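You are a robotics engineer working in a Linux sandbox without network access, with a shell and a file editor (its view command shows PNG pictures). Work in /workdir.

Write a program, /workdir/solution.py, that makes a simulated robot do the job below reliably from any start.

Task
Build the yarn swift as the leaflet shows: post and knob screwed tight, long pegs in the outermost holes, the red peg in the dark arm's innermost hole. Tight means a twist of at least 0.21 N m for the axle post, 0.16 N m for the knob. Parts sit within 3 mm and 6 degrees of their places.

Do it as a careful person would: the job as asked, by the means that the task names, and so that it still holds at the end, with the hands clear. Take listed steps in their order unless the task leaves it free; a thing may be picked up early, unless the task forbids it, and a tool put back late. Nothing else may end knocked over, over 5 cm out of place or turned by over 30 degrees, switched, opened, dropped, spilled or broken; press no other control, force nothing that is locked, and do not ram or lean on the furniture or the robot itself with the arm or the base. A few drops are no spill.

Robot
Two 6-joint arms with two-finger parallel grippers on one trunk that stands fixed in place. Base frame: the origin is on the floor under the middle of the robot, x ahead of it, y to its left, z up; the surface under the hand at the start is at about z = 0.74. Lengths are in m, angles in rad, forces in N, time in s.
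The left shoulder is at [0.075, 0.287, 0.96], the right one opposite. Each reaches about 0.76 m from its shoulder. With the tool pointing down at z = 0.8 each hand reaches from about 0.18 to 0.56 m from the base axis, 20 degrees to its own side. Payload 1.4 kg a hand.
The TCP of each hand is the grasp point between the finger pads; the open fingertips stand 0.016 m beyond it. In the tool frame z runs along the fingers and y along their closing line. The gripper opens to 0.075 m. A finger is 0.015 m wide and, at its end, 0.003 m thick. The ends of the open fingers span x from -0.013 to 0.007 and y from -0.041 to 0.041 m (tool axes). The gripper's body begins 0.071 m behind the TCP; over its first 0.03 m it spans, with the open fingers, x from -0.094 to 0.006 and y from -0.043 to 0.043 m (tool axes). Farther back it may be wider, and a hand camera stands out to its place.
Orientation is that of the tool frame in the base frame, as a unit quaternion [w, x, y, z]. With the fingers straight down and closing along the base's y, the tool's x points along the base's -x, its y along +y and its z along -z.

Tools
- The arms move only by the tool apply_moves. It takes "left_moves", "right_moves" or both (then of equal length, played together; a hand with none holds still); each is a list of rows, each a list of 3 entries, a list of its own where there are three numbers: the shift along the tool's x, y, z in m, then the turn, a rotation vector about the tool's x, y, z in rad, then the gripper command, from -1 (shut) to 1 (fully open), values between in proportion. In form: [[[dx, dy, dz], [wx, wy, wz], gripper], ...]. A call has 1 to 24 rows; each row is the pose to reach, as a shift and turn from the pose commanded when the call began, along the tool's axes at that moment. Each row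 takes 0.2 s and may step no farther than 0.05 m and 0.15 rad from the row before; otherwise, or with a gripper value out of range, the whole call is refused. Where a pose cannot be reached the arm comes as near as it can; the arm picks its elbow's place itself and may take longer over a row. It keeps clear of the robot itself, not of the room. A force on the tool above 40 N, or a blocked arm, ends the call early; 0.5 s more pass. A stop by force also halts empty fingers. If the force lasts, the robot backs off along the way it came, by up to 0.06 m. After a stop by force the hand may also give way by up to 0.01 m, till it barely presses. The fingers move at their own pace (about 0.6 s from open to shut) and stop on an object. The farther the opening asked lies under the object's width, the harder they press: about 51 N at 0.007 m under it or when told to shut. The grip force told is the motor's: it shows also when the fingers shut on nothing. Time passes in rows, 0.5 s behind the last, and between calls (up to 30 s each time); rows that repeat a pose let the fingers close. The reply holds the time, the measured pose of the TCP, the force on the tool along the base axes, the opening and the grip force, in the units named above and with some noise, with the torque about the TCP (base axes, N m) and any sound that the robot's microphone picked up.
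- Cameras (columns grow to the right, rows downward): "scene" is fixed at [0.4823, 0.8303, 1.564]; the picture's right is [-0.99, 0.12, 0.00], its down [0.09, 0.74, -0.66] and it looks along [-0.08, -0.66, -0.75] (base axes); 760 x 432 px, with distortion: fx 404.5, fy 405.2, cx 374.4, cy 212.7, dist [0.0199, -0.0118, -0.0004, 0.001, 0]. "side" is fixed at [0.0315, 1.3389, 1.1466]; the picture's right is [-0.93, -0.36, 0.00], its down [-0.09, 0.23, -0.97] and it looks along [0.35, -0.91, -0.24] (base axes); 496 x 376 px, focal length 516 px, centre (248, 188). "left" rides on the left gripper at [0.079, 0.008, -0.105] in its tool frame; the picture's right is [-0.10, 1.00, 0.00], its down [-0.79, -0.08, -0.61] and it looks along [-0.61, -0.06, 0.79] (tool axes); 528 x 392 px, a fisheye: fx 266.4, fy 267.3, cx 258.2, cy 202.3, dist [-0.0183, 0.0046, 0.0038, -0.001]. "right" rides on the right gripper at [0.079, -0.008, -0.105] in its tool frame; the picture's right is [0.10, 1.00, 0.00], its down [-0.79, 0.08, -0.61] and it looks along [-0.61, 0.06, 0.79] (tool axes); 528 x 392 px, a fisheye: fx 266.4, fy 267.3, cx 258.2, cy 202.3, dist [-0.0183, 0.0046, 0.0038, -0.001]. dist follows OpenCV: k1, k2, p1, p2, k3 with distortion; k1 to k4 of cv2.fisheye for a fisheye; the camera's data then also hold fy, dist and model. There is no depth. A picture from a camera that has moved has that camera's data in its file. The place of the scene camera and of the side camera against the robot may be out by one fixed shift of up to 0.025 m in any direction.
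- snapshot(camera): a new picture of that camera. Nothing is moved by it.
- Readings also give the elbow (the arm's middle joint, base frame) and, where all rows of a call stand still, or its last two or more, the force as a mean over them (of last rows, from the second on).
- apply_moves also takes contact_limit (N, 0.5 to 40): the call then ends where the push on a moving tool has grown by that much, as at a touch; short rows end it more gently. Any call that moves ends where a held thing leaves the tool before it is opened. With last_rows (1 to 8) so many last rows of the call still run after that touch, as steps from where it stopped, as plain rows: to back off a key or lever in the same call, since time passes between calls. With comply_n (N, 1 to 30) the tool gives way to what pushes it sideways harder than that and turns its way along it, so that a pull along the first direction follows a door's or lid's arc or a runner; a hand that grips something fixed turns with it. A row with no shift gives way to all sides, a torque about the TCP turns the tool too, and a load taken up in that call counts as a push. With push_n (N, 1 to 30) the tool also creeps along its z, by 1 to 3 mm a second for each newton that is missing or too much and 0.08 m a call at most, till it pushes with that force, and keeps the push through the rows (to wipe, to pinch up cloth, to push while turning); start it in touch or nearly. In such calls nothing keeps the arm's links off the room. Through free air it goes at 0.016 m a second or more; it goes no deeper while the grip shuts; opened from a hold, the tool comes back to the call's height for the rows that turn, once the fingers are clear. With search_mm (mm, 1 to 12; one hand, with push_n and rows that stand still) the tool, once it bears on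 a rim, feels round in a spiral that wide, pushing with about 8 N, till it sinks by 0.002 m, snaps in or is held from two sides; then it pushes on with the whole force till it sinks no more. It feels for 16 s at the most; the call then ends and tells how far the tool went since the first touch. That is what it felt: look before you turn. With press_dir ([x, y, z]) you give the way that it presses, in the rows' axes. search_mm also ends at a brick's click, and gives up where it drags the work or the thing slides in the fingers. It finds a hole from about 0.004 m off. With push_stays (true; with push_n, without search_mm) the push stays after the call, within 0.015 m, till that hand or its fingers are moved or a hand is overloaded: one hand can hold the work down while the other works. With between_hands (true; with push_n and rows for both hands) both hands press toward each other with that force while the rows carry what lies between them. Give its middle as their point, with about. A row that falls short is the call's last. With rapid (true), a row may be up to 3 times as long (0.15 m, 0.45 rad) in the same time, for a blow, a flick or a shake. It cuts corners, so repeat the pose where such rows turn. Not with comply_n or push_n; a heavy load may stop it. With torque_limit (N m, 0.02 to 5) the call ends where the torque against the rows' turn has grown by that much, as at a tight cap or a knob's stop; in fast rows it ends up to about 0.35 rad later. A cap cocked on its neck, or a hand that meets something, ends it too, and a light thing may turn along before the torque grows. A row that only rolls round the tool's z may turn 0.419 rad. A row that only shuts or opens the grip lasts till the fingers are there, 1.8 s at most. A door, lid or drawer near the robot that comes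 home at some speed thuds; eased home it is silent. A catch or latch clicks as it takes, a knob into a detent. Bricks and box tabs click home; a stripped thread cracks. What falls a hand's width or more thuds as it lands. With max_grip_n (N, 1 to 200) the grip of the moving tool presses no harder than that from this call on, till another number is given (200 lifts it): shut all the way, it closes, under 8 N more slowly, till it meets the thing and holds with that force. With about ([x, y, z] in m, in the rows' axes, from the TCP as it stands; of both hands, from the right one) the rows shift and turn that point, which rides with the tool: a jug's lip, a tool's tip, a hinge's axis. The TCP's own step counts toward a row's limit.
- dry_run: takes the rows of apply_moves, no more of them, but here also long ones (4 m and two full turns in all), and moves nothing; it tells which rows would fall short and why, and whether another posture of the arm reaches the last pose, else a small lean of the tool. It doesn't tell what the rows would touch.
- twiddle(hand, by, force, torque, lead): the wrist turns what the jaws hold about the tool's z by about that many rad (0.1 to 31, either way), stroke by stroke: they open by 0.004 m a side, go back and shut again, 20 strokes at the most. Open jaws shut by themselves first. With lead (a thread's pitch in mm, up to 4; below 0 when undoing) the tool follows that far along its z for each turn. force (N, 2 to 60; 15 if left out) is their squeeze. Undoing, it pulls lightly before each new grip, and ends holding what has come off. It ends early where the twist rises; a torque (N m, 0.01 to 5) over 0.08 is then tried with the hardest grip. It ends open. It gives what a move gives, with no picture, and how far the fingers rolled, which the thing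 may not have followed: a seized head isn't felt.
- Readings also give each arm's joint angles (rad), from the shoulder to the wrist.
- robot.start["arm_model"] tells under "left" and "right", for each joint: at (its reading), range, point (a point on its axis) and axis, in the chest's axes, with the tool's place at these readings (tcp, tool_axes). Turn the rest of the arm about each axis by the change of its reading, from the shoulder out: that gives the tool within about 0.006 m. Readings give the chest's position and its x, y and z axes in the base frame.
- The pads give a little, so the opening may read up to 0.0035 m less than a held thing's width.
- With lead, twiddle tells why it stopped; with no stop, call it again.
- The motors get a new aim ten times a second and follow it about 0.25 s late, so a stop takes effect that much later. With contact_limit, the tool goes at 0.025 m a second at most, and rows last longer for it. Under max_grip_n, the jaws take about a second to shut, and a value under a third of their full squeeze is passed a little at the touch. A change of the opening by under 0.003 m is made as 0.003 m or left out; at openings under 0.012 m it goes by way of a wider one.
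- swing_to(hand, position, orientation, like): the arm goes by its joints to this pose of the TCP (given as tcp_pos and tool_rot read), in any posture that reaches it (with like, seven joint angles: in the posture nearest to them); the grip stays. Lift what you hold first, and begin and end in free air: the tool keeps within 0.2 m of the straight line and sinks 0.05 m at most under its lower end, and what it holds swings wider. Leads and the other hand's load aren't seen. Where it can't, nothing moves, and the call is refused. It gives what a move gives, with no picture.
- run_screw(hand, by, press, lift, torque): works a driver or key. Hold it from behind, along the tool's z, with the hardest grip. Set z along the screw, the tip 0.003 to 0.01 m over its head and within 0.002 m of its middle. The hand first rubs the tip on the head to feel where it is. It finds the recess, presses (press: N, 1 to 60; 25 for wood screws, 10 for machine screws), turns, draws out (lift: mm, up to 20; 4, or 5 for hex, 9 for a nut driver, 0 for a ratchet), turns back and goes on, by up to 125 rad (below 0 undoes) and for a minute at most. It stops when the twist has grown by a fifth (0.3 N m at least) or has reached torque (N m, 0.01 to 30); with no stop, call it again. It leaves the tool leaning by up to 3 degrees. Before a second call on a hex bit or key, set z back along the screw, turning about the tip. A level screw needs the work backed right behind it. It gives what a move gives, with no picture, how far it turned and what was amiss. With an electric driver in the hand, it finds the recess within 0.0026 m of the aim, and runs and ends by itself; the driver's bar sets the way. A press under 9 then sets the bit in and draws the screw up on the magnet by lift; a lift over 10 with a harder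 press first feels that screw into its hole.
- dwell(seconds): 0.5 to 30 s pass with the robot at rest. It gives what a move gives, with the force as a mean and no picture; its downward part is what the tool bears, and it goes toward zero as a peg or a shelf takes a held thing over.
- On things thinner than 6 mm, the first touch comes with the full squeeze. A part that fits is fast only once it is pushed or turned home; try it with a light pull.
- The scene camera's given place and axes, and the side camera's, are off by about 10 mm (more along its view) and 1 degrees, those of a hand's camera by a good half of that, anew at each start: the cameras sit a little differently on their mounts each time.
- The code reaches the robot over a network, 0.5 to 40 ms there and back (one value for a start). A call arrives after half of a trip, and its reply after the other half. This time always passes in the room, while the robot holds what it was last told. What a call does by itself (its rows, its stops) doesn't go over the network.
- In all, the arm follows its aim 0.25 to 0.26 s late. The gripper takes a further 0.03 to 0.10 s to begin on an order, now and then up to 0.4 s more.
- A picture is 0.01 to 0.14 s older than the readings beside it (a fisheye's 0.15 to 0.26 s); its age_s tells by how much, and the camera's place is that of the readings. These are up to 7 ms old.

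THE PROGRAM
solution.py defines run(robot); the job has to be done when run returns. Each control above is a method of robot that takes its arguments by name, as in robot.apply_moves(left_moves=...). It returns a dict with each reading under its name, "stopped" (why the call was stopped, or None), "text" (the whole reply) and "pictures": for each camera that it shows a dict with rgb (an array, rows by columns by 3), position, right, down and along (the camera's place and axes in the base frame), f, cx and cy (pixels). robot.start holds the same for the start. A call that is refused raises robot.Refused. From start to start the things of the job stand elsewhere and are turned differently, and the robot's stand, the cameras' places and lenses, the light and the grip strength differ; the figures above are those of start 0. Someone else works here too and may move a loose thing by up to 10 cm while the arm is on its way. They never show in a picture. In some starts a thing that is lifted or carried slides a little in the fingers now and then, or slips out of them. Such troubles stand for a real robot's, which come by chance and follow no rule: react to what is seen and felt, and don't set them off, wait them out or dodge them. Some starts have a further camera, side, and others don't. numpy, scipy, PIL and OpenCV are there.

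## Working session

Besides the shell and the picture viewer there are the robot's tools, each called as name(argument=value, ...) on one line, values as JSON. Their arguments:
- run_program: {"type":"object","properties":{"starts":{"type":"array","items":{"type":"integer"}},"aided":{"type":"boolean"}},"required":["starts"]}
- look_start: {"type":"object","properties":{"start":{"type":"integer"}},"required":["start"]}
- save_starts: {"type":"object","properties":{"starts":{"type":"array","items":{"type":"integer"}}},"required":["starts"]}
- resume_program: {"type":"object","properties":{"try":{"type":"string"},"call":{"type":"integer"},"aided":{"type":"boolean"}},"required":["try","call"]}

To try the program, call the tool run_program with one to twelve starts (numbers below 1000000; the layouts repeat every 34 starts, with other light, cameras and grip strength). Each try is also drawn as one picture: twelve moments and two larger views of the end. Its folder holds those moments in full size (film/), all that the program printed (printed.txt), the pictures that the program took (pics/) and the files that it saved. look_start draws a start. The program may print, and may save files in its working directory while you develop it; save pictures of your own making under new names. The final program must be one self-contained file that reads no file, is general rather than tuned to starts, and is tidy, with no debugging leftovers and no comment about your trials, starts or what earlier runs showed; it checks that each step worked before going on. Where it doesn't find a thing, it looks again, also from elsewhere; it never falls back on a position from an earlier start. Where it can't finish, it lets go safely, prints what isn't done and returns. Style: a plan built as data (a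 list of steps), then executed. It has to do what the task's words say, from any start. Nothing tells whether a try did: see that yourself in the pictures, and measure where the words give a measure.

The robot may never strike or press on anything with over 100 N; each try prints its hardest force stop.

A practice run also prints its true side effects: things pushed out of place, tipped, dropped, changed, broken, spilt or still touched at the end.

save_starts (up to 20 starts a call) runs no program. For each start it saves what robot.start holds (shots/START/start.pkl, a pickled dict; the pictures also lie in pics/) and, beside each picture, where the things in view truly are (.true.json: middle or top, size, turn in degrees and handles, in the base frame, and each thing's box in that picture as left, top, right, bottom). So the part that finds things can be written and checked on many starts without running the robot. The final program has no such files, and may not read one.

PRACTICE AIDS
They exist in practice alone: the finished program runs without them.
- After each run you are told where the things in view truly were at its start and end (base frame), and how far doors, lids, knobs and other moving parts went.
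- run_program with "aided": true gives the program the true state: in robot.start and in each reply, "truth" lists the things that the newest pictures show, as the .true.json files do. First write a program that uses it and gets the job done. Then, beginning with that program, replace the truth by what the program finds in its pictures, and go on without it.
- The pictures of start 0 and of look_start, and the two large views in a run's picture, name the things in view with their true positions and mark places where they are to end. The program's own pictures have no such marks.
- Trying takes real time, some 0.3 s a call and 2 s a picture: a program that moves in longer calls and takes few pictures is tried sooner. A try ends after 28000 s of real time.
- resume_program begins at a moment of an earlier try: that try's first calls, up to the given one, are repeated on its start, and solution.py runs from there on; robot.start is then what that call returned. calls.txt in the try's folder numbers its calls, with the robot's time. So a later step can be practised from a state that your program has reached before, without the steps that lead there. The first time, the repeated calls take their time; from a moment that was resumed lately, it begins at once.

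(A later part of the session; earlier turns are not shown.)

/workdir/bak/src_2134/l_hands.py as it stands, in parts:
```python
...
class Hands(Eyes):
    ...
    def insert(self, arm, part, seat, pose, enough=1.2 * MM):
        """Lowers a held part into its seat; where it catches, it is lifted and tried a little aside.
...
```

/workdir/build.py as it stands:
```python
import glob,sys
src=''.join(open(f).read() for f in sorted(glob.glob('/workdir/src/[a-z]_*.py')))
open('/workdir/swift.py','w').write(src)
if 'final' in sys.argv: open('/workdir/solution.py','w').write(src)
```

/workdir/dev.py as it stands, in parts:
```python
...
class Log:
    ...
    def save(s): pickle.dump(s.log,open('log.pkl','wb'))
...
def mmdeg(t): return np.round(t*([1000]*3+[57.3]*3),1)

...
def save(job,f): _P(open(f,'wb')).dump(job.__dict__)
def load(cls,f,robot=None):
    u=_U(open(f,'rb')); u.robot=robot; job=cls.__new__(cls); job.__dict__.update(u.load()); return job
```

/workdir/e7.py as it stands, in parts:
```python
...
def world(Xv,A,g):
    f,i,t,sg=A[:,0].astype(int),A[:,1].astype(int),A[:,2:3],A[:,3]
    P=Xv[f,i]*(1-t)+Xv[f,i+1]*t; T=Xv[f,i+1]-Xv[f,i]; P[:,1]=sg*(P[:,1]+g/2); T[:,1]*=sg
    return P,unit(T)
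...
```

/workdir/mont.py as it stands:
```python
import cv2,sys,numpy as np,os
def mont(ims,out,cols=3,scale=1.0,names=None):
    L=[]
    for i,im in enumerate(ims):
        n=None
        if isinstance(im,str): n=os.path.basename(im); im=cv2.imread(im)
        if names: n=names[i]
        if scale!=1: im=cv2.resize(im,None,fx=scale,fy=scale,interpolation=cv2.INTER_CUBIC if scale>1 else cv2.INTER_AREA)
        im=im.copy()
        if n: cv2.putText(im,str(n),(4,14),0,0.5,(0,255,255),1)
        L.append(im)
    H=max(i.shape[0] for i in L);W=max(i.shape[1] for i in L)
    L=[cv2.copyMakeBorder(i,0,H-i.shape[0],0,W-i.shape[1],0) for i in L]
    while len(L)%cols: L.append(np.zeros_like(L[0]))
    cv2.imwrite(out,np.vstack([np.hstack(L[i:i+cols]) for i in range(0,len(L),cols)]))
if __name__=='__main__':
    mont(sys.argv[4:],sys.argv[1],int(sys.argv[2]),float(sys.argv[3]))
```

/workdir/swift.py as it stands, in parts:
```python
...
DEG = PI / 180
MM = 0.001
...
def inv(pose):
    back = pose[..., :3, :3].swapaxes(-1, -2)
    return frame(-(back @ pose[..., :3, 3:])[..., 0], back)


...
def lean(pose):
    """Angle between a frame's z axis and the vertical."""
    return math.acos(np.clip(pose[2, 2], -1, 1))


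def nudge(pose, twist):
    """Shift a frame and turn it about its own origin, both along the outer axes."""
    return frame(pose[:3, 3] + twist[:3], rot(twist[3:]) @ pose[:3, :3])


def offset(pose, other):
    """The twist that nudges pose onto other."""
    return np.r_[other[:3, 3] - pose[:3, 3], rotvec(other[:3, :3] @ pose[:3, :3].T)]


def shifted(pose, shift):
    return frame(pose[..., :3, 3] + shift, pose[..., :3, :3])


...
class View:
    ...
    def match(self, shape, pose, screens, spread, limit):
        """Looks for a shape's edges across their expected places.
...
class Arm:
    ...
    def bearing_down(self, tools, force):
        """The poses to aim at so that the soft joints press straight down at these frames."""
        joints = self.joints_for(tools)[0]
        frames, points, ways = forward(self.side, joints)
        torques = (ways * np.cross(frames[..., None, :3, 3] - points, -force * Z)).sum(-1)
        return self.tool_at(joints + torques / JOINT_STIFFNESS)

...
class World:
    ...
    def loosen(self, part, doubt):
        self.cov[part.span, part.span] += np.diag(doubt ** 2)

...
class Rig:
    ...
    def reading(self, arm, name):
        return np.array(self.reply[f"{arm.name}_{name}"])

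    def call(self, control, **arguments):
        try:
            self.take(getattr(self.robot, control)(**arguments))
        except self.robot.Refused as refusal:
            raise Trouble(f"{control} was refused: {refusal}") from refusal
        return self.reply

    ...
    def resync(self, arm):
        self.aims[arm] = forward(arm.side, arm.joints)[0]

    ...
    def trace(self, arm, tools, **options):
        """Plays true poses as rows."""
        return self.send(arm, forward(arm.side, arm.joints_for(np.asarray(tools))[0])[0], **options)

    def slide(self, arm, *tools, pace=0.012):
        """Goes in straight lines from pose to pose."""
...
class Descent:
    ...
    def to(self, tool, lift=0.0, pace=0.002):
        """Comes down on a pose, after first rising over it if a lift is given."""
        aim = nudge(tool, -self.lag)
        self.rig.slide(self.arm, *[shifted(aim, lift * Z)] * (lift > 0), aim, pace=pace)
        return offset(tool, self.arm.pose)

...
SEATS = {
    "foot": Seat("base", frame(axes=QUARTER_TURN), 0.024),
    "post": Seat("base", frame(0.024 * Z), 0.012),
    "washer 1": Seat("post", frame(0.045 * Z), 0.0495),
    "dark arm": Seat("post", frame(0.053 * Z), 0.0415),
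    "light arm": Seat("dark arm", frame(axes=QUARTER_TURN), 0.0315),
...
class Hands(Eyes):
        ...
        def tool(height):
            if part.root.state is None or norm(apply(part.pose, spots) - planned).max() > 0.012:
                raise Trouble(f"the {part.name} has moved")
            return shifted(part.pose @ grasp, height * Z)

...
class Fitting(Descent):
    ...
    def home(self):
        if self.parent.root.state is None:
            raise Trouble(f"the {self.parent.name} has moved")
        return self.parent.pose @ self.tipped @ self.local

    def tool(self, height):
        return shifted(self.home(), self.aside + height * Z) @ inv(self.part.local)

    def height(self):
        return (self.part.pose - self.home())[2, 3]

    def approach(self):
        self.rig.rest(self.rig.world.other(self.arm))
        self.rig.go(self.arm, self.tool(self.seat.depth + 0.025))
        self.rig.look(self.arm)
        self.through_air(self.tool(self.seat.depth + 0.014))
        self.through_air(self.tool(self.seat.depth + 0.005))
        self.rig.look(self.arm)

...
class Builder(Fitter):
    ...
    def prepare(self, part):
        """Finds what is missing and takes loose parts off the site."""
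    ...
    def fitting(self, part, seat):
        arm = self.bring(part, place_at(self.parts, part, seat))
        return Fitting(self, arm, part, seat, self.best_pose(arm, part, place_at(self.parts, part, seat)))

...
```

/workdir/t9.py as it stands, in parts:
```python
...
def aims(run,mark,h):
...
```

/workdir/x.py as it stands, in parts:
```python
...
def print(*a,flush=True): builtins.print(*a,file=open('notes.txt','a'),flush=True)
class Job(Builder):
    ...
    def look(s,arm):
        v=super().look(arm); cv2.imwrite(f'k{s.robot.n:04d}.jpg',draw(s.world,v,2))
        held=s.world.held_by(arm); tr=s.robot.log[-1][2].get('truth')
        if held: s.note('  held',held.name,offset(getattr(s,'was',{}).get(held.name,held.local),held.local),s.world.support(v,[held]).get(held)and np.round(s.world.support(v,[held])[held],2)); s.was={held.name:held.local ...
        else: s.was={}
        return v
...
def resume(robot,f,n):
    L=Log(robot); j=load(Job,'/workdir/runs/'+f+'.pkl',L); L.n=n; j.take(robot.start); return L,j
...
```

```bash
cd /workdir && cat nt.sh && cat > e12.py <<'EOF'
from x import *
import x
def truth(j,name):
    for l in j.robot.log[::-1]:
        t=l[2].get('truth')
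        if t:
            return [(np.round(a['centre'],4).tolist(),a.get('tilt')) for a in t if a['name']==name]
def seek(j,arm,push,mm):
    d=j.aims[arm][:3,:3].T@-Z
    r=j.call('apply_moves',**{f'{arm.name}_moves':[[[0,0,0],[0,0,0],-1]]*4},push_n=push,search_mm=mm,press_dir=d.tolist())
    j.resync(arm)
    print([l for l in r['text'].split('\n') if not l.startswith(('left_','right_','chest'))],j.reading(arm,'contact_force'))
def go2(robot):
    L,j=resume(robot,'024_start1/s6',180)
    try:
        name='washer 1'; part,seat=j.parts[name],SEATS[name]
        j.prepare(part); f=j.fitting(part,seat); arm=f.arm
        print('lean',lean(inv(part.local))/DEG)
        f.approach()
        for aside in ([0,0,0],[3,0,0],[0,-3,0],[-2,2,0]):
            f.aside=np.array(aside)*MM
            f.to(f.tool(seat.depth+0.002),0.01)
            print('before',aside,mmdeg(offset(f.home(),part.pose)))
            seek(j,arm,6,5)
            print('after',mmdeg(offset(f.home(),part.pose)))
            j.look(arm)
            print('seen',mmdeg(offset(f.home(),part.pose)),truth(j,'glide washer'),truth(j,'swift base'))
            h=f.height()
            j.slide(arm,shifted(arm.pose,(seat.depth+0.012-h)*Z),pace=0.004)
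            j.look(arm)
    finally: L.save()
EOF
cat > solution.py <<'EOF'
import os; os.environ['OMP_NUM_THREADS']=os.environ['OPENBLAS_NUM_THREADS']='1'
import sys; sys.path.insert(0,'/workdir')
from e12 import go2
def run(robot): go2(robot)
EOF
python3 build.py; for s in 1 3 8; do echo == $s; grep -E "lower|TROUBLE|MARK|hop" runs/024_start$s/printed.txt | cut -c1-110 | awk '{printf "%s | ", $0} /MARK/{print ""}' | cut -c1-1500 | sed -n 5,10p; done
```

```text
#!/bin/bash
# nt.sh RUN from to [pattern to drop]
f=/workdir/runs/$1/notes.txt; [ -f $f ] || f=/workdir/runs/$1/printed.txt
awk -v a=$2 -v b=$3 '{ if (match($0,/^\[[0-9]+\]/)) n=substr($0,2,RLENGTH-2)+0; if (n>=a && n<=b && length($0)>0) print }' $f | grep -v -E "${4:-^$}" | cut -c1-170
== 1
[46] hop foot left [-0.064  0.     0.019] 3.142 [0.396 0.187 0.74 ] | [61] lower [-0.3  0.1 17.   0.1 -0.1 -0.1] [0. 0. 0.] | [62] lower [-0.5  0.2  6.7  0.1 -0.1 -0.1] [0. 0. 0.] | [63] lower [-0.5  0.4  0.2  0.1 -0.1 -0. ] [0. 0. 0.] | MARK s5 call 66 | 
[66] hop post right [-0.004  0.     0.031] 2.356 [0.385 0.08  0.74 ] | [85] hop post left [0.    0.    0.033] 3.142 [0.396 0.187 0.764] | [104] lower [ 0.1  0.4  5.7 -0.   0.1  0.1] [0. 0. 0.] | MARK s6 call 180 | 
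[180] hop washer 1 left [-0.007  0.     0.018] 2.339 [0.391 0.187 0.809] | [195] lower [ 0.8 -0.4 43.8  0.  -0.2 -0. ] [0. 0. 0.] | [196] lower [ 0.9  0.  38.2  0.1 -0.1 -0.1] [0. 0. 0.] | [197] lower [ 1.2  0.2 37.8  0.2 -0.3 -0.2] [0. 0. 0.] | [200] lower [ 0.1  1.3 38.1  1.1 -0.2 -0.4] [0. 0. 0.] | [203] lower [-0.5 -0.  38.   0.7  0.  -0.4] [0. 0. 0.] | [206] lower [-0.6 -0.1 38.   0.6  0.2 -0.3] [0.001 0.    0.   ] | [209] lower [-0.8 -0.  37.9  0.2 -0.1 -0.2] [-0.001  0.001  0.   ] | [212] lower [-0.6  0.3 38.3  0.8  0.2 -0.3] [ 0.    -0.001  0.   ] | [215] lower [-0.8 -0.2 38.3  0.5  0.2 -0.3] [0.001 0.001 0.   ] | [218] lower [-0.4  0.2 38.3  0.7 -0.2 -0.4] [-0.001 -0.     0.   ] | [221] lower [-0.5 -0.6 38.6  0.8  0.3 -0.3] [ 0.001 -0.001  0.   ] | [224] lower [ 0.3  0.8 38.1  0.4  0.  -0.3] [-0.     0.002  0.   ] | [227] lower [-1.  -0.  38.6  1.1  0.1 -0.3] [-0.001 -0.002  0.   ] | [230] lower [-0.6  0.2 38.3  0.8  0.7 -0.8] [0.002 0.001 0.   ] | [233] lower [-1.1  0.2 38.   0.6  0.3 -0.6] [-0.002  0.001  0.   ] | [233] TROUBLE put the first washer on : the washer 1 doesn't go in | [242] lower [ 4.1 -0.8 50.  -0.2 -1.3  0.2] [0. 0. 0.] | [245] lower [ 2.9  1.4 50.   0.6 -1.4  0.1] [0. 0. 0.] | [248] lower [ 1.8  1.3 50.1  0.5 -1.2  0. ] [0. 0. 0.] | [251] lower [ 2.3  1.5 50.4  0.9 -1.3  0.2] [0.001 0.    0.   ] | [254] lower [-0.4  1.6 50.1  0.7 -1.2  0.1] [-0.001  0.001  0.   ] | [257] lower [-0.5 -0.4 42.8  0.6 -0.5  0.1] [ 0.    -0.001  0.   ] | [258] lower [-0
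[267] hop dark arm left [-0.003 -0.     0.02 ] 2.88 [0.398 0.191 0.817] | [282] lower [ 0.4 -0.3 36.6 -0.   0.1  0.2] [0. 0. 0.] | [283] lower [ 0.3 -0.5 30.1 -0.   0.1  0.1] [0. 0. 0.] | [284] lower [ 0.4 -0.5 29.8 -0.   0.1  0.1] [0. 0. 0.] | [287] lower [ 0.5 -0.2 20.2  0.   0.2  0.2] [0. 0. 0.] | [288] lower [ 0.6 -0.2  9.5  0.   0.1  0.2] [0. 0. 0.] | [289] lower [ 0.3 -0.3  1.4  0.   0.   0.1] [0. 0. 0.] | [290] lower [ 0.5 -0.2  1.2  0.1 -0.   0.1] [0. 0. 0.] | MARK s8 call 294 | 
[294] hop light arm left [-0.038 -0.     0.02 ] 2.88 [0.398 0.19  0.817] | [311] lower [-0.  -0.1 25.3 -0.1 -0.1  0. ] [0. 0. 0.] | [312] lower [ 0.1 -0.2 14.9 -0.2 -0.2  0. ] [0. 0. 0.] | [313] lower [-0.3  0.3  4.5 -0.2 -0.1  0.1] [0. 0. 0.] | [314] lower [-0.4 -0.2  0.5 -0.1 -0.2 -0. ] [0. 0. 0.] | MARK s9 call 317 | 
[317] hop washer 2 left [-0.     0.002  0.018] 2.88 [0.398 0.19  0.837] | [335] lower [ 0.4 -0.6 15.3  0.2  0.   0.2] [0. 0. 0.] | [336] lower [ 0.4 -1.   9.7  0.2 -0.   0.1] [0. 0. 0.] | [337] lower [ 1.1 -0.4  9.1  0.2 -0.2  0.2] [0. 0. 0.] | [340] lower [-0.1 -0.1  0.9  0.3  0.3  0. ] [0. 0. 0.] | MARK s10 call 343 | 
== 3
[64] hop foot left [-0.056 -0.     0.019] 3.142 [0.404 0.171 0.74 ] | [81] lower [-0.4  0.7 18.   0.2  0.2  0.3] [0. 0. 0.] | [82] lower [-0.4  0.7  6.3  0.2  0.2  0.3] [0. 0. 0.] | [83] lower [0.2 0.6 0.3 0.1 0.1 0.3] [0. 0. 0.] | MARK s5 call 86 | 
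[86] hop post right [-0.006  0.     0.025] 1.309 [ 0.324 -0.101  0.755] | [105] hop post left [-0.004  0.     0.031] 2.356 [0.28 0.52 0.74] | [124] hop post left [ 0.    -0.     0.033] 3.142 [0.403 0.172 0.764] | [141] lower [ 0.4  0.2  5.6 -0.  -0.2  0. ] [0. 0. 0.] | MARK s6 call 215 | 
[215] hop washer 1 left [-0.    -0.     0.018] 3.142 [0.397 0.173 0.809] | [231] lower [ 0.2 -0.3 44.   0.1 -0.  -0.1] [0. 0. 0.] | [232] lower [ 0.7 -0.6 38.  -0.  -0.3 -0.1] [0. 0. 0.] | [233] lower [ 0.9 -0.1 37.9  0.1 -0.3 -0.1] [0. 0. 0.] | [236] lower [ 0.4 -0.5 28.1  0.3  0.  -0.2] [0. 0. 0.] | [237] lower [ 0.4 -0.3 16.5  0.3 -0.  -0.2] [0. 0. 0.] | [238] lower [ 0.1  0.1  5.5  0.2 -0.1 -0.2] [0. 0. 0.] | [239] lower [ 0.7 -0.1  1.1  0.2 -0.2 -0.2] [0. 0. 0.] | MARK s7 call 242 | 
[242] hop dark arm left [-0.004  0.     0.019] 2.339 [0.398 0.172 0.817] | [258] lower [-0.1  0.2 34.3  0.1  0.4  0. ] [0. 0. 0.] | [259] lower [ 0.4  0.3 23.6  0.1  0.4  0. ] [0. 0. 0.] | [260] lower [ 0.3  0.3 12.4  0.1  0.4 -0. ] [0. 0. 0.] | [261] lower [0.5 0.  0.8 0.1 0.2 0.1] [0. 0. 0.] | MARK s8 call 264 | 
[264] hop light arm left [-0.039  0.     0.02 ] 2.618 [0.398 0.172 0.817] | [280] lower [ 0.   0.2 25.1 -0.  -0.2  0.1] [0. 0. 0.] | [281] lower [ 0.2  0.2 19.4 -0.  -0.3  0.1] [0. 0. 0.] | [282] lower [ 4.5 -1.7 19.6 -0.3 -1.6  0.1] [0. 0. 0.] | [285] lower [-0.6  0.3  9.8  0.1 -0.3  0.3] [0. 0. 0.] | [286] lower [ 0.2  0.1  0.6  0.  -0.6  0.3] [0. 0. 0.] | MARK s9 call 289 | 
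[289] hop washer 2 left [-0.004 -0.001  0.019] 2.618 [0.402 0.171 0.837] | [304] lower [ 2.7 -2.2 21.6 -0.2 -0.8 -0.4] [0. 0. 0.] | [305] lower [ 3.7 -3.1 21.6 -0.6 -1.  -0.3] [0. 0. 0.] | [308] lower [ 3.5 -3.  21.8 -0.7 -0.9 -0.4] [0. 0. 0.] | [311] lower [ 0.5 -2.3 21.5 -0.6 -0.6 -0.6] [0. 0. 0.] | [314] lower [-0.8 -0.3 11.9 -0.1 -0.1 -0.6] [0.001 0.    0.   ] | [315] lower [-0.8 -0.2  3.  -0.1 -0.2 -0.6] [0.001 0.    0.   ] | [316] lower [-0.2 -0.4  0.8 -0.1 -0.2 -0.6] [0.001 0.    0.   ] | MARK s10 call 319 | 
== 8
[46] hop foot left [-0.064  0.     0.019] 3.142 [0.416 0.17  0.74 ] | [62] lower [-0.5  0.4 17.1  0.2 -0.2 -0.1] [0. 0. 0.] | [63] lower [-0.2 -0.4  6.3  0.3 -0.2 -0.3] [0. 0. 0.] | [64] lower [-0.2 -0.7 -0.   0.2 -0.3 -0.3] [0. 0. 0.] | MARK s5 call 67 | 
[67] hop post right [-0.006  0.     0.029] 1.833 [ 0.331 -0.136  0.755] | [85] hop post left [-0.004  0.     0.031] 2.356 [ 0.28 -0.08  0.74] | [105] hop post left [0.    0.    0.033] 3.142 [0.415 0.17  0.764] | [123] lower [ 0.6  0.2  4.3  0.1 -0.   0.3] [0. 0. 0.] | MARK s6 call 193 | 
[193] hop washer 1 left [-0.     0.002  0.018] 2.88 [0.411 0.17  0.809] | [208] lower [ 0.5 -0.1 44.8 -0.1 -0.5 -0.1] [0. 0. 0.] | [209] lower [-0.2  0.  34.6 -0.1 -0.4 -0.1] [0. 0. 0.] | [210] lower [ 0.1 -0.1 24.  -0.2 -0.4 -0.1] [0. 0. 0.] | [211] lower [ 0.5 -0.  13.7 -0.2 -0.5 -0.1] [0. 0. 0.] | [212] lower [-0.1 -0.1  3.5 -0.2 -0.4 -0.1] [0. 0. 0.] | [213] lower [ 0.3 -0.1  0.1 -0.2 -0.5 -0.1] [0. 0. 0.] | MARK s7 call 216 | 
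[216] hop dark arm left [-0.003 -0.     0.019] 3.142 [0.411 0.169 0.817] | [231] lower [ 0.3  0.1 37.2  0.  -0.1  0. ] [0. 0. 0.] | [232] lower [ 0.7 -0.  30.1 -0.  -0.1  0. ] [0. 0. 0.] | [233] lower [ 0.8 -0.2 29.6 -0.  -0.1  0. ] [0. 0. 0.] | [236] lower [ 0.5 -0.6 29.4 -0.4 -0.2  0.1] [0. 0. 0.] | [239] lower [ 0.8 -1.2 29.6 -0.4 -0.3 -0. ] [0. 0. 0.] | [242] lower [ 0.7 -1.  29.7 -0.5 -0.1  0.1] [0.001 0.    0.   ] | [245] lower [-0.5 -0.5 20.3 -0.5 -0.1  0. ] [-0.001  0.001  0.   ] | [246] lower [-0.1 -0.4 10.2 -0.5 -0.1  0.1] [-0.001  0.001  0.   ] | [247] lower [-0.4 -0.5  1.2 -0.5 -0.1  0. ] [-0.001  0.001  0.   ] | [248] lower [ 0.  -0.7  0.9 -0.6 -0.2  0. ] [-0.001  0.001  0.   ] | MARK s8 call 251 | 
[251] hop light arm left [-0.032 -0.     0.019] 3.142 [0.411 0.169 0.817] | [268] lower [-0.4  1.1 25.   0.3  0.1  0.1] [0. 0. 0.] | [269] lower [-0.2  1.  13.9  0.3 -0.   0.1] [0. 0. 0.] | [270] lower [-0.4  0.6  3.1  0.1 -0.1  0.1] [0. 0. 0.] | [271] lower [ 0.2  0.1  0.3  0.1 -0.2 -0. ] [0. 0. 0.] | MARK s9 call 274 | 
[274] hop washer 2 left [-0.     0.     0.017] 3.142 [0.411 0.17  0.837] | [291] hop washer 2 left [-0.001 -0.002  0.018] 2.88 [0.411 0.17  0.837] | [306] lower [ 0.5 -0.4 15.5 -0.2 -0.2 -0.1] [0. 0. 0.] | [307] lower [ 0.6  0.1  9.  -0.2 -0.2 -0. ] [0. 0. 0.] | [308] lower [ 0.8  1.1  8.4  0.2 -0.6 -0. ] [0. 0. 0.] | [311] lower [ 1.3  0.5  9.   0.3 -0.8 -0. ] [0. 0. 0.] | [314] lower [ 0.9  0.4  8.8  0.6 -0.6 -0.4] [0. 0. 0.] | [317] lower [ 0.9 -0.1  9.3  0.3 -0.6 -0.3] [0.001 0.    0.   ] | [320] lower [ 0.1  0.   1.3 -0.2 -0.2 -0.3] [-0.001  0.001  0.   ] | [321] lower [ 0.2  0.1  1.  -0.2 -0.2 -0.2] [-0.001  0.001  0.   ] | MARK s10 call 324 | 
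```

resume_program(try="024_start1", call=180, aided=true)

```text
start 1: the program ran to its end; ended at 551 s after 34 calls; force stops 0; side effects: sw washer1 is still touched; picture: runs/025_start1/film.png
truly, at the start (base frame, m): swift base middle [0.481, 0.242, 0.758], turned 99.0 degrees; cross foot middle [0.467, 0.012, 0.752], turned -5.0 degrees; glide washer middle [0.584, 0.174, 0.744], turned -100.0 degrees; glide washer middle [0.701, 0.123, 0.744], turned -49.0 degrees; dark arm middle [0.528, 0.474, 0.75], turned 171.0 degrees; light arm middle [0.505, 0.632, 0.75], turned 165.0 degrees; long peg middle [0.399, -0.151, 0.803], turned -110.0 degrees; long peg middle [0.45, -0.169, 0.803], turned -110.0 degrees; long peg middle [0.502, -0.188, 0.803], turned -110.0 degrees; long peg middle [0.554, -0.207, 0.803], turned -110.0 degrees; short peg middle [0.347, -0.132, 0.779], turned -110.0 degrees; axle post middle [0.642, -0.181, 0.755], turned -123.0 degrees; knob middle [0.612, 0.261, 0.75], turned -149.0 degrees; peg holder middle [0.45, -0.169, 0.751], turned -110.0 degrees
truly, at the end (base frame, m): swift base middle [0.388, 0.187, 0.758], turned -134.0 degrees; cross foot middle [0.388, 0.187, 0.752], turned -44.0 degrees; glide washer middle [0.584, 0.174, 0.744], turned -100.0 degrees; glide washer middle [0.348, 0.181, 0.854], turned -5.0 degrees; dark arm middle [0.528, 0.474, 0.75], turned 171.0 degrees; light arm middle [0.505, 0.632, 0.75], turned 165.0 degrees; long peg middle [0.399, -0.151, 0.803], turned -110.0 degrees; long peg middle [0.45, -0.169, 0.803], turned -110.0 degrees; long peg middle [0.502, -0.188, 0.803], turned -110.0 degrees; long peg middle [0.554, -0.207, 0.803], turned -110.0 degrees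; short peg middle [0.347, -0.132, 0.779], turned -110.0 degrees; axle post middle [0.388, 0.187, 0.811], turned 166.0 degrees; knob middle [0.612, 0.261, 0.75], turned -149.0 degrees; peg holder middle [0.45, -0.169, 0.751], turned -110.0 degrees
```

```bash
cd /workdir && cat runs/025_start1/notes.txt | cut -c1-420
```

```text
[180] hop washer 1 left [-0.007  0.     0.018] 2.339 [0.391 0.187 0.809]
[189]   held washer 1 [0. 0. 0. 0. 0. 0.] [ 0.96 27.65]
lean 133.887141766141
[191]   held washer 1 [-0.1  0.1  0.2  0.1  0.2 -0.1] [ 0.61 27.64]
[194]   held washer 1 [ 0.1  0.  -0.1 -0.1 -0.3  0.1] [ 0.66 26.81]
before [0, 0, 0] [ 0.7 -0.5 51.5  0.1 -0.2  0. ]
['time_s: 474.5', "left joints allow a turn about the tool's z of: [3.665, -0.524]", 'the left tool went since the first touch: [-0.0004, -0.0003, -0.0116]', 'stopped in row 4 (left hand): it sank and bears again, or is held from two sides; the commanded pose is now the measured one'] [ 0.2 -0.1  0. ]
after [ 0.2  0.9 38.3  1.4 -0.3 -0.1]
[197]   held washer 1 [-0.   0.  -0.3  0.2  0.6 -0.2] [ 0.8 24.8]
seen [-0.5  0.1 38.1  0.8 -0.  -0.3] [([0.584, 0.174, 0.744], 0), ([0.386, 0.184, 0.85], 1)] [([0.385, 0.183, 0.758], 0)]
[199]   held washer 1 [ 0.  -0.1  0.3 -0.1  0.6  0.2] [ 0.59 26.79]
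before [3, 0, 0] [ 3.4 -1.6 53.1  0.1 -0.  -0.1]
['time_s: 497.3', "left joints allow a turn about the tool's z of: [3.84, -0.524]", 'the left tool went since the first touch: [-0.0022, -0.0031, -0.0002]'] [ 2.3 -0.7  6.5]
after [ 2.8 -5.8 48.7  1.3 -7.4  1.4]
[202] ASTRAY base [[ 0.27 43.2 ]] [0.   0.53] [0.391 0.188 0.74 ]
[202]    -> [0.393 0.191 0.74 ]
[202]   held washer 1 [-0.2 -0.1 -0.2 -0.2  2.5  0.3] [ 0.85 26.75]
seen [ 2.  -8.3 50.5 -0.2 -6.   1.5] [([0.584, 0.174, 0.744], 0), ([0.39, 0.179, 0.863], 6)] [([0.388, 0.186, 0.758], 0)]
[204]   held washer 1 [-0.  -0.1  0.1  0.   0.3 -0.1] [ 0.89 26.75]
before [0, -3, 0] [-8.  -9.3 49.8 -1.   2.2 -1. ]
['time_s: 520.2', "left joints allow a turn about the tool's z of: [3.84, -0.524]", 'the left tool went since the first touch: [-0.0028, -0.0041, -0.0016]'] [ 3.2 -0.5  5. ]
after [-12.5 -14.3  48.2   2.3   1.4  -0.1]
[207]   held washer 1 [ 0.6 -0.2  0.5  0.  -1.3 -0.1] [ 0.63 27.3 ]
seen [-11.6 -13.5  48.1   3.4   0.1   0. ] [([0.584, 0.174, 0.744], 0), ([0.377, 0.174, 0.861], 6)] [([0.388, 0.187, 0.758], 0)]
[209]   held washer 1 [-0.4  0.2 -0.7  0.3 -2.8 -0.4] [ 0.93 27.39]
before [-2, 2, 0] [-23.   -8.3  29.4  -2.5   5.7  -0.9]
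['time_s: 545.8', "left joints allow a turn about the tool's z of: [3.665, -0.524]", 'the left tool went since the first touch: [0.0003, -0.0025, -0.0033]'] [1.3 0.4 5.9]
after [-24.4 -10.8  -0.3  -2.8   1.2  -0.3]
[212] ASTRAY washer 1 [[ 0.16 27.39]] [0.   0.97] [0.369 0.18  0.809]
[212]    -> [0.37  0.181 0.809]
[212]   held washer 1 [-0.8  0.1  0.3  0.1 -8.7 -0.3] [ 1.   28.76]
seen [-23.7 -10.2  -0.1   3.2  -5.2  -0.1] [([0.584, 0.174, 0.744], 0), ([0.365, 0.177, 0.812], 6)] [([0.388, 0.187, 0.758], 0)]
[214]   held washer 1 [-0.2  0.   0.3  0.2  0.1 -0.2] [ 0.97 28.75]
```

```bash
cd /workdir && cat > e12.py <<'EOF'
from x import *
import x
def truth(j,name):
    for l in j.robot.log[::-1]:
        t=l[2].get('truth')
        if t:
            return [(np.round(a['centre'],4).tolist(),a.get('tilt')) for a in t if a['name']==name]
def rub(j,f,force):
    arm=f.arm; h=f.height()
    for turn in range(5):
        a=np.linspace(0,2*PI,13)[1:]; r=(turn+a/2/PI)*1.2*MM
        tools=shifted(nudge(f.tool(h-0.003),-f.lag*[1,1,0,1,1,1]),np.c_[r*np.cos(a),r*np.sin(a),0*a])
        j.trace(arm,arm.bearing_down(tools,force))
        print('  rub',turn,mmdeg(offset(f.home(),f.part.pose)),j.reading(arm,'contact_force'))
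        if f.height()<h-0.002: return True
def go2(robot):
    L,j=resume(robot,'024_start1/s6',180)
    try:
        name='washer 1'; part,seat=j.parts[name],SEATS[name]
        j.prepare(part); f=j.fitting(part,seat); arm=f.arm
        print('lean',lean(inv(part.local))/DEG)
        for aside in ([0,0,0],[3,0,0],[0,-3,0],[-2,2,0]):
            f.aside=np.zeros(3); f.lag[:]=0; f.steps=0
            f.approach()
            f.aside=np.array(aside)*MM
            lift=0.017
            for k in range(6):
                before=f.height()
                f.to(f.tool(before-0.009),lift,0.0015); lift=0
                print('down',aside,mmdeg(offset(f.home(),part.pose)))
                if f.height()<0.03: break
                if f.height()>before-0.003:
                    if not rub(j,f,1.5): break
                    f.aside=(part.pose-f.home())[:3,3]*[1,1,0]
            j.look(arm)
            print('seen',mmdeg(offset(f.home(),part.pose)),truth(j,'glide washer'),truth(j,'swift base'))
            h=f.height()
            j.slide(arm,shifted(arm.pose,(seat.depth+0.025-h)*Z),pace=0.004)
            j.world.loosen(f.parent.root,JOSTLED*2)
            j.look(arm)
    finally: L.save()
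EOF
```

```text
(no output)
```

resume_program(try="024_start1", call=180, aided=true)

```text
start 1: the program ran to its end; ended at 571 s after 67 calls; force stops 0; side effects: sw washer1 is still touched; picture: runs/026_start1/film.png
truly, at the start (base frame, m): swift base middle [0.481, 0.242, 0.758], turned 99.0 degrees; cross foot middle [0.467, 0.012, 0.752], turned -5.0 degrees; glide washer middle [0.584, 0.174, 0.744], turned -100.0 degrees; glide washer middle [0.701, 0.123, 0.744], turned -49.0 degrees; dark arm middle [0.528, 0.474, 0.75], turned 171.0 degrees; light arm middle [0.505, 0.632, 0.75], turned 165.0 degrees; long peg middle [0.399, -0.151, 0.803], turned -110.0 degrees; long peg middle [0.45, -0.169, 0.803], turned -110.0 degrees; long peg middle [0.502, -0.188, 0.803], turned -110.0 degrees; long peg middle [0.554, -0.207, 0.803], turned -110.0 degrees; short peg middle [0.347, -0.132, 0.779], turned -110.0 degrees; axle post middle [0.642, -0.181, 0.755], turned -123.0 degrees; knob middle [0.612, 0.261, 0.75], turned -149.0 degrees; peg holder middle [0.45, -0.169, 0.751], turned -110.0 degrees
truly, at the end (base frame, m): swift base middle [0.385, 0.184, 0.758], turned -134.0 degrees; cross foot middle [0.386, 0.184, 0.752], turned -44.0 degrees; glide washer middle [0.584, 0.174, 0.744], turned -100.0 degrees; glide washer middle [0.387, 0.191, 0.882], turned -4.0 degrees; dark arm middle [0.528, 0.474, 0.75], turned 171.0 degrees; light arm middle [0.505, 0.632, 0.75], turned 165.0 degrees; long peg middle [0.399, -0.151, 0.803], turned -110.0 degrees; long peg middle [0.45, -0.169, 0.803], turned -110.0 degrees; long peg middle [0.502, -0.188, 0.803], turned -110.0 degrees; long peg middle [0.554, -0.207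, 0.803], turned -110.0 degrees; short peg middle [0.347, -0.132, 0.779], turned -110.0 degrees; axle post middle [0.385, 0.184, 0.811], turned 166.0 degrees; knob middle [0.612, 0.261, 0.75], turned -149.0 degrees; peg holder middle [0.45, -0.169, 0.751], turned -110.0 degrees
```

```bash
cd /workdir && cat runs/026_start1/notes.txt | grep -v held | cut -c1-220
```

```text
[180] hop washer 1 left [-0.007  0.     0.018] 2.339 [0.391 0.187 0.809]
lean 133.82530802268354
down [0, 0, 0] [ 0.6  0.2 49.1  0.3 -0.4 -0.2]
down [0, 0, 0] [ 1.   1.  48.6  0.8 -0.9 -0.4]
  rub 0 [-1.   0.7 42.6  0.3  0.1  0. ] [-0.3 -0.1  0.8]
down [0, 0, 0] [-0.4  0.3 34.2  0.2 -0.2  0.1]
down [0, 0, 0] [-0.4  0.5 24.9  0.3 -0.1  0.2]
seen [-1.   0.1 24.9  0.3 -0.1  0.1] [([0.584, 0.174, 0.744], 0), ([0.385, 0.184, 0.837], 0)] [([0.385, 0.183, 0.758], 0)]
down [3, 0, 0] [ 3.2  0.  49.8  0.5  0.1 -0.2]
down [3, 0, 0] [ 4.7  0.2 49.5  0.6 -0.4 -0.2]
  rub 0 [ 4.8  0.7 49.5  0.6 -0.3 -0.2] [-1.1 -0.4  4.5]
  rub 1 [ 5.1  0.7 49.4  0.8 -0.2 -0.3] [-1.5  0.6  3.7]
  rub 2 [ 5.9  1.4 49.7  0.7  0.  -0.3] [-0.8 -1.4  2.6]
  rub 3 [ 6.4  2.3 49.6  1.3  0.  -0.4] [-1.3 -1.7  4.9]
  rub 4 [ 6.9  2.  49.8  1.6  0.2 -0.6] [-1.1 -0.2  3.5]
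seen [ 6.8  1.3 50.   1.4  0.5 -0.7] [([0.584, 0.174, 0.744], 0), ([0.392, 0.185, 0.862], 2)] [([0.385, 0.184, 0.758], 0)]
down [0, -3, 0] [ 1.  -3.2 49.9 -0.2 -0.6  0.1]
down [0, -3, 0] [ 2.3 -2.9 49.9  0.1 -1.1  0. ]
  rub 0 [ 2.4 -2.2 50.   0.2 -1.   0.2] [-0.4 -0.4  3.9]
  rub 1 [ 2.5 -2.1 49.7  0.4 -0.7  0.2] [-0.3  0.2  3. ]
  rub 2 [ 2.1 -1.9 49.6  0.6 -0.5  0.1] [-0.8 -0.6  3.6]
  rub 3 [ 2.1 -2.  49.6  1.  -0.2 -0. ] [-1.9 -0.6  4. ]
  rub 4 [ 3.7 -2.8 49.8  1.   0.  -0.3] [-1.1 -2.6  2.7]
seen [ 3.1 -3.8 49.9  1.  -0.1 -0.6] [([0.584, 0.174, 0.744], 0), ([0.389, 0.18, 0.862], 1)] [([0.385, 0.184, 0.758], 0)]
down [-2, 2, 0] [-0.9  1.9 49.9  0.1 -0.2 -0.3]
down [-2, 2, 0] [ 0.9  2.2 49.5  0.1 -0.7 -0.1]
  rub 0 [ 0.9  2.5 49.6  0.4 -0.4 -0.1] [-1.5  0.1  3.6]
  rub 1 [ 1.2  2.8 49.5  0.3 -0.3 -0.1] [-1.  -2.9  4.7]
  rub 2 [ 1.2  2.7 49.6  0.5 -0.1 -0.1] [-1.2 -1.1  4.9]
  rub 3 [ 1.3  3.4 49.9  1.   0.1 -0.2] [-0.4 -2.6  5. ]
  rub 4 [ 3.7  4.1 49.7  1.   0.2 -0.2] [-1.4 -0.6  4.7]
seen [ 3.9  3.9 50.   0.8  0.2 -0.2] [([0.584, 0.174, 0.744], 0), ([0.389, 0.188, 0.862], 1)] [([0.385, 0.184, 0.758], 0)]
```

```bash
cd /workdir && cat > t13.py <<'EOF'
from dev import *
import re
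for s in (1,3,8,9,27):
    run=f'runs/024_start{s}'; L=pickle.load(open(run+'/log.pkl','rb'))
    lines=[l for l in open(run+'/printed.txt') if re.match(r'\[\d+\] (press|seat .*peg|TROUBLE)',l)]
    print('==',s); out=[]
    ns=[int(re.match(r'\[(\d+)\]',l)[1]) for l in lines]
    for l,n in zip(lines,ns):
        m=re.match(r'\[\d+\] press (\d+) \[(.*?)\] \[(.*?)\]',l)
        if not m: print(' '.join(out),'=>',l.strip()[:60]); out=[]; continue
        o=np.array(m[2].split(),float); f=np.array(m[3].split(),float)
        out.append(f'{m[1]}:{o[2]:.0f}/{f[2]:.0f}')
        if n+1 not in ns:
            h='left' if 'left_moves' in L[n][1] else 'right'
            k=n+1
            while L[k+1][0]!='snapshot' and L[k+1][1].get(h+'_moves',[[0,0,0]])[-1][2]==-1 and k<n+2: k+=1
            out.append(f"(up{(L[k][2][h+'_tcp_pos'][2]-L[n][2][h+'_tcp_pos'][2])*1000+o[2]:.0f} F{L[k][2][h+'_contact_force'][2]:.1f})")
EOF
python3 t13.py | cut -c1-420
```

```text
== 1
 => [233] TROUBLE put the first washer on : the washer 1 doesn't
11:-1/7 11:-3/13 11:-3/13 14:-3/14 (up13 F-0.5) => [517] seat long peg 1 [-0.5 -0.3  0.3 -0.7  0.3  0.1] True
11:15/12 11:15/11 (up40 F-0.4) 12:0/6 12:-2/12 12:-3/15 14:-3/16 (up13 F-1.1) => [563] seat long peg 2 [-0.5  0.   0.  -0.1  0.   0.2] True
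11:17/10 11:16/10 (up37 F-0.6) 12:9/8 12:3/9 12:-0/12 12:-1/14 14:-2/15 14:-2/14 (up13 F-0.3) => [611] seat long peg 3 [ 0.9 -0.5  1.8  0.1 -0.1 -0. ] True
11:6/8 11:-1/9 11:-2/14 11:-2/15 14:-3/14 14:-3/15 (up12 F-0.6) => [652] seat long peg 4 [-0.5  0.1  0.   0.3  2.8 -0.2] True
11:11/9 11:10/11 11:10/11 14:4/13 14:0/15 14:0/16 (up3 F0.8) => [684] seat red peg [ 1.6 -0.4  1.7 -1.1 -2.2  0.3] True
== 3
11:-1/5 11:-3/12 11:-3/13 14:-5/16 14:-5/15 (up12 F0.0) => [494] seat long peg 1 [ 0.   0.3  2.9 -1.4 -0.3 -0.6] True
11:14/10 11:14/12 (up33 F-0.8) 12:5/9 12:-2/10 12:-4/13 12:-4/14 14:-5/14 14:-5/14 (up11 F-0.7) => [545] seat long peg 2 [ 0.1 -1.1  0.  -1.  -0.4 -1.1] True
11:15/9 11:15/11 (up35 F-1.0) 12:2/7 12:-4/11 12:-5/13 12:-5/14 14:-6/14 (up13 F-0.5) => [596] seat long peg 3 [-0.1 -1.2  1.1 -0.1 -0.6 -0.9] True
11:13/10 11:13/11 (up36 F0.4) 12:13/10 12:13/12 (up36 F-1.1) 13:5/9 13:-3/11 13:-4/12 13:-4/13 14:-5/14 14:-5/15 (up12 F-0.4) => [654] seat long peg 4 [-0.5  0.3  0.   0.8  0.2 -0.9] True
11:-1/7 11:-2/13 11:-3/13 14:-4/15 14:-4/15 (up7 F-0.6) => [700] seat red peg [-0.  -1.2  2.5 -1.6  0.1 -1.6] None
== 8
11:4/8 11:-3/11 11:-4/12 11:-4/12 14:-5/16 14:-5/16 (up11 F0.3) => [478] seat long peg 1 [-0.3 -1.5  0.  -1.2  0.2  0.1] True
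11:14/11 11:13/12 11:13/12 (up33 F-0.7) 12:7/10 12:1/11 12:-3/13 12:-4/14 12:-4/14 14:-5/15 14:-5/15 (up11 F-0.2) => [530] seat long peg 2 [ 0.1  0.   0.8 -1.2  0.2 -0. ] True
11:15/10 11:14/12 (up37 F0.5) 12:13/12 12:13/13 (up36 F0.5) 13:4/9 13:-4/12 13:-5/15 13:-5/14 14:-6/16 (up11 F-0.9) => [588] seat long peg 3 [-0.1  0.2  0.   0.3 -0.3  0.2] True
11:14/10 11:14/14 (up34 F-0.9) 12:14/12 12:13/13 12:13/14 (up32 F-1.0) 13:5/10 13:-4/12 13:-5/15 13:-6/16 14:-6/16 (up11 F-0.3) => [647] seat long peg 4 [-0.2  0.5  0.2  0.5  1.9  0.3] True
11:15/12 11:15/13 (up22 F-0.4) 12:13/11 12:13/13 (up23 F-1.8) 13:11/13 13:11/15 (up17 F-1.0) 14:-5/9 14:-6/17 14:-6/16 14:-6/16 (up4 F-0.5) => [721] seat red peg [ 0.8  0.1  0.4  3.2 -1.3 -0.4] True
== 9
 => [53] TROUBLE set out the base : the washer 1 has moved
 => [149] TROUBLE cross the foot over the base : the foot doesn'
 => [372] TROUBLE put the dark arm on : the dark arm doesn't go 
 => [417] TROUBLE put the dark arm on : the dark arm doesn't go 
11:1/7 11:-3/11 11:-6/10 11:-8/10 (up31 F-1.3) 12:-4/3 12:-12/11 (up28 F-2.1) 13:-7/4 (up31 F-2.8) 14:-6/5 (up31 F-2.6) 15:-5/5 15:-9/18 (up32 F-2.3) 16:-4/5 16:-8/19 (up32 F-2.9) 16:-4/7 16:-7/18 (up33 F-3.3) 16:-3/9 16:-6/18 (up33 F-2.6) 16:-2/7 16:-6/18 16:-6/20 (up33 F-2.7) 16:-2/7 16:-5/18 16:-6/21 (up32 F-2.0) 16:-3/8 16:-6/18 (up34 F-3.0) 16:-3/7 16:-6/18 (up33 F-1.2) 16:-2/6 16:-5/17 16:-6/20 (up33 F-2.5) => 
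 => [796] TROUBLE press long peg 1 into an outermost hole : the 
 => [832] TROUBLE press long peg 1 into an outermost hole : the 
 => [865] TROUBLE press long peg 1 into an outermost hole : the 
 => [876] TROUBLE press long peg 1 into an outermost hole : the 
 => [887] TROUBLE press long peg 1 into an outermost hole : the 
== 27
 => [46] TROUBLE set out the base : the left arm was stopped on 
 => [95] TROUBLE set out the base : the post has moved
11:3/6 11:-2/12 11:-2/15 14:-3/16 14:-3/16 (up7 F-0.2) => [599] seat long peg 1 [ 0.3  0.4  0.3  0.6 -1.3  0.2] True
11:15/10 11:14/14 11:14/15 (up33 F1.1) 12:8/9 12:-2/11 12:-2/13 12:-3/15 14:-3/17 14:-3/16 (up6 F0.5) => [636] seat long peg 2 [ 0.  -0.1  0.  -1.1  0.8  0.9] True
11:14/11 11:14/12 (up35 F0.4) 12:13/11 12:12/14 (up34 F-1.0) 13:2/10 13:-4/10 13:-7/14 (up24 F-4.4) 14:-8/8 (up26 F-4.0) 15:-11/8 (up28 F-4.6) 16:-12/9 (up31 F-4.6) 16:-12/8 (up31 F-4.7) 16:-12/9 (up32 F-4.2) 16:-12/8 (up32 F-5.2) 16:-14/8 (up31 F-3.6) => [728] TROUBLE press long peg 3 into an outermost hole : the 
 => [757] TROUBLE press long peg 3 into an outermost hole : the 
 => [767] TROUBLE press long peg 3 into an outermost hole : the 
 => [775] TROUBLE press long peg 3 into an outermost hole : the 
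 => [783] TROUBLE press long peg 3 into an outermost hole : the 
 => [791] TROUBLE press long peg 3 into an outermost hole : the 
```

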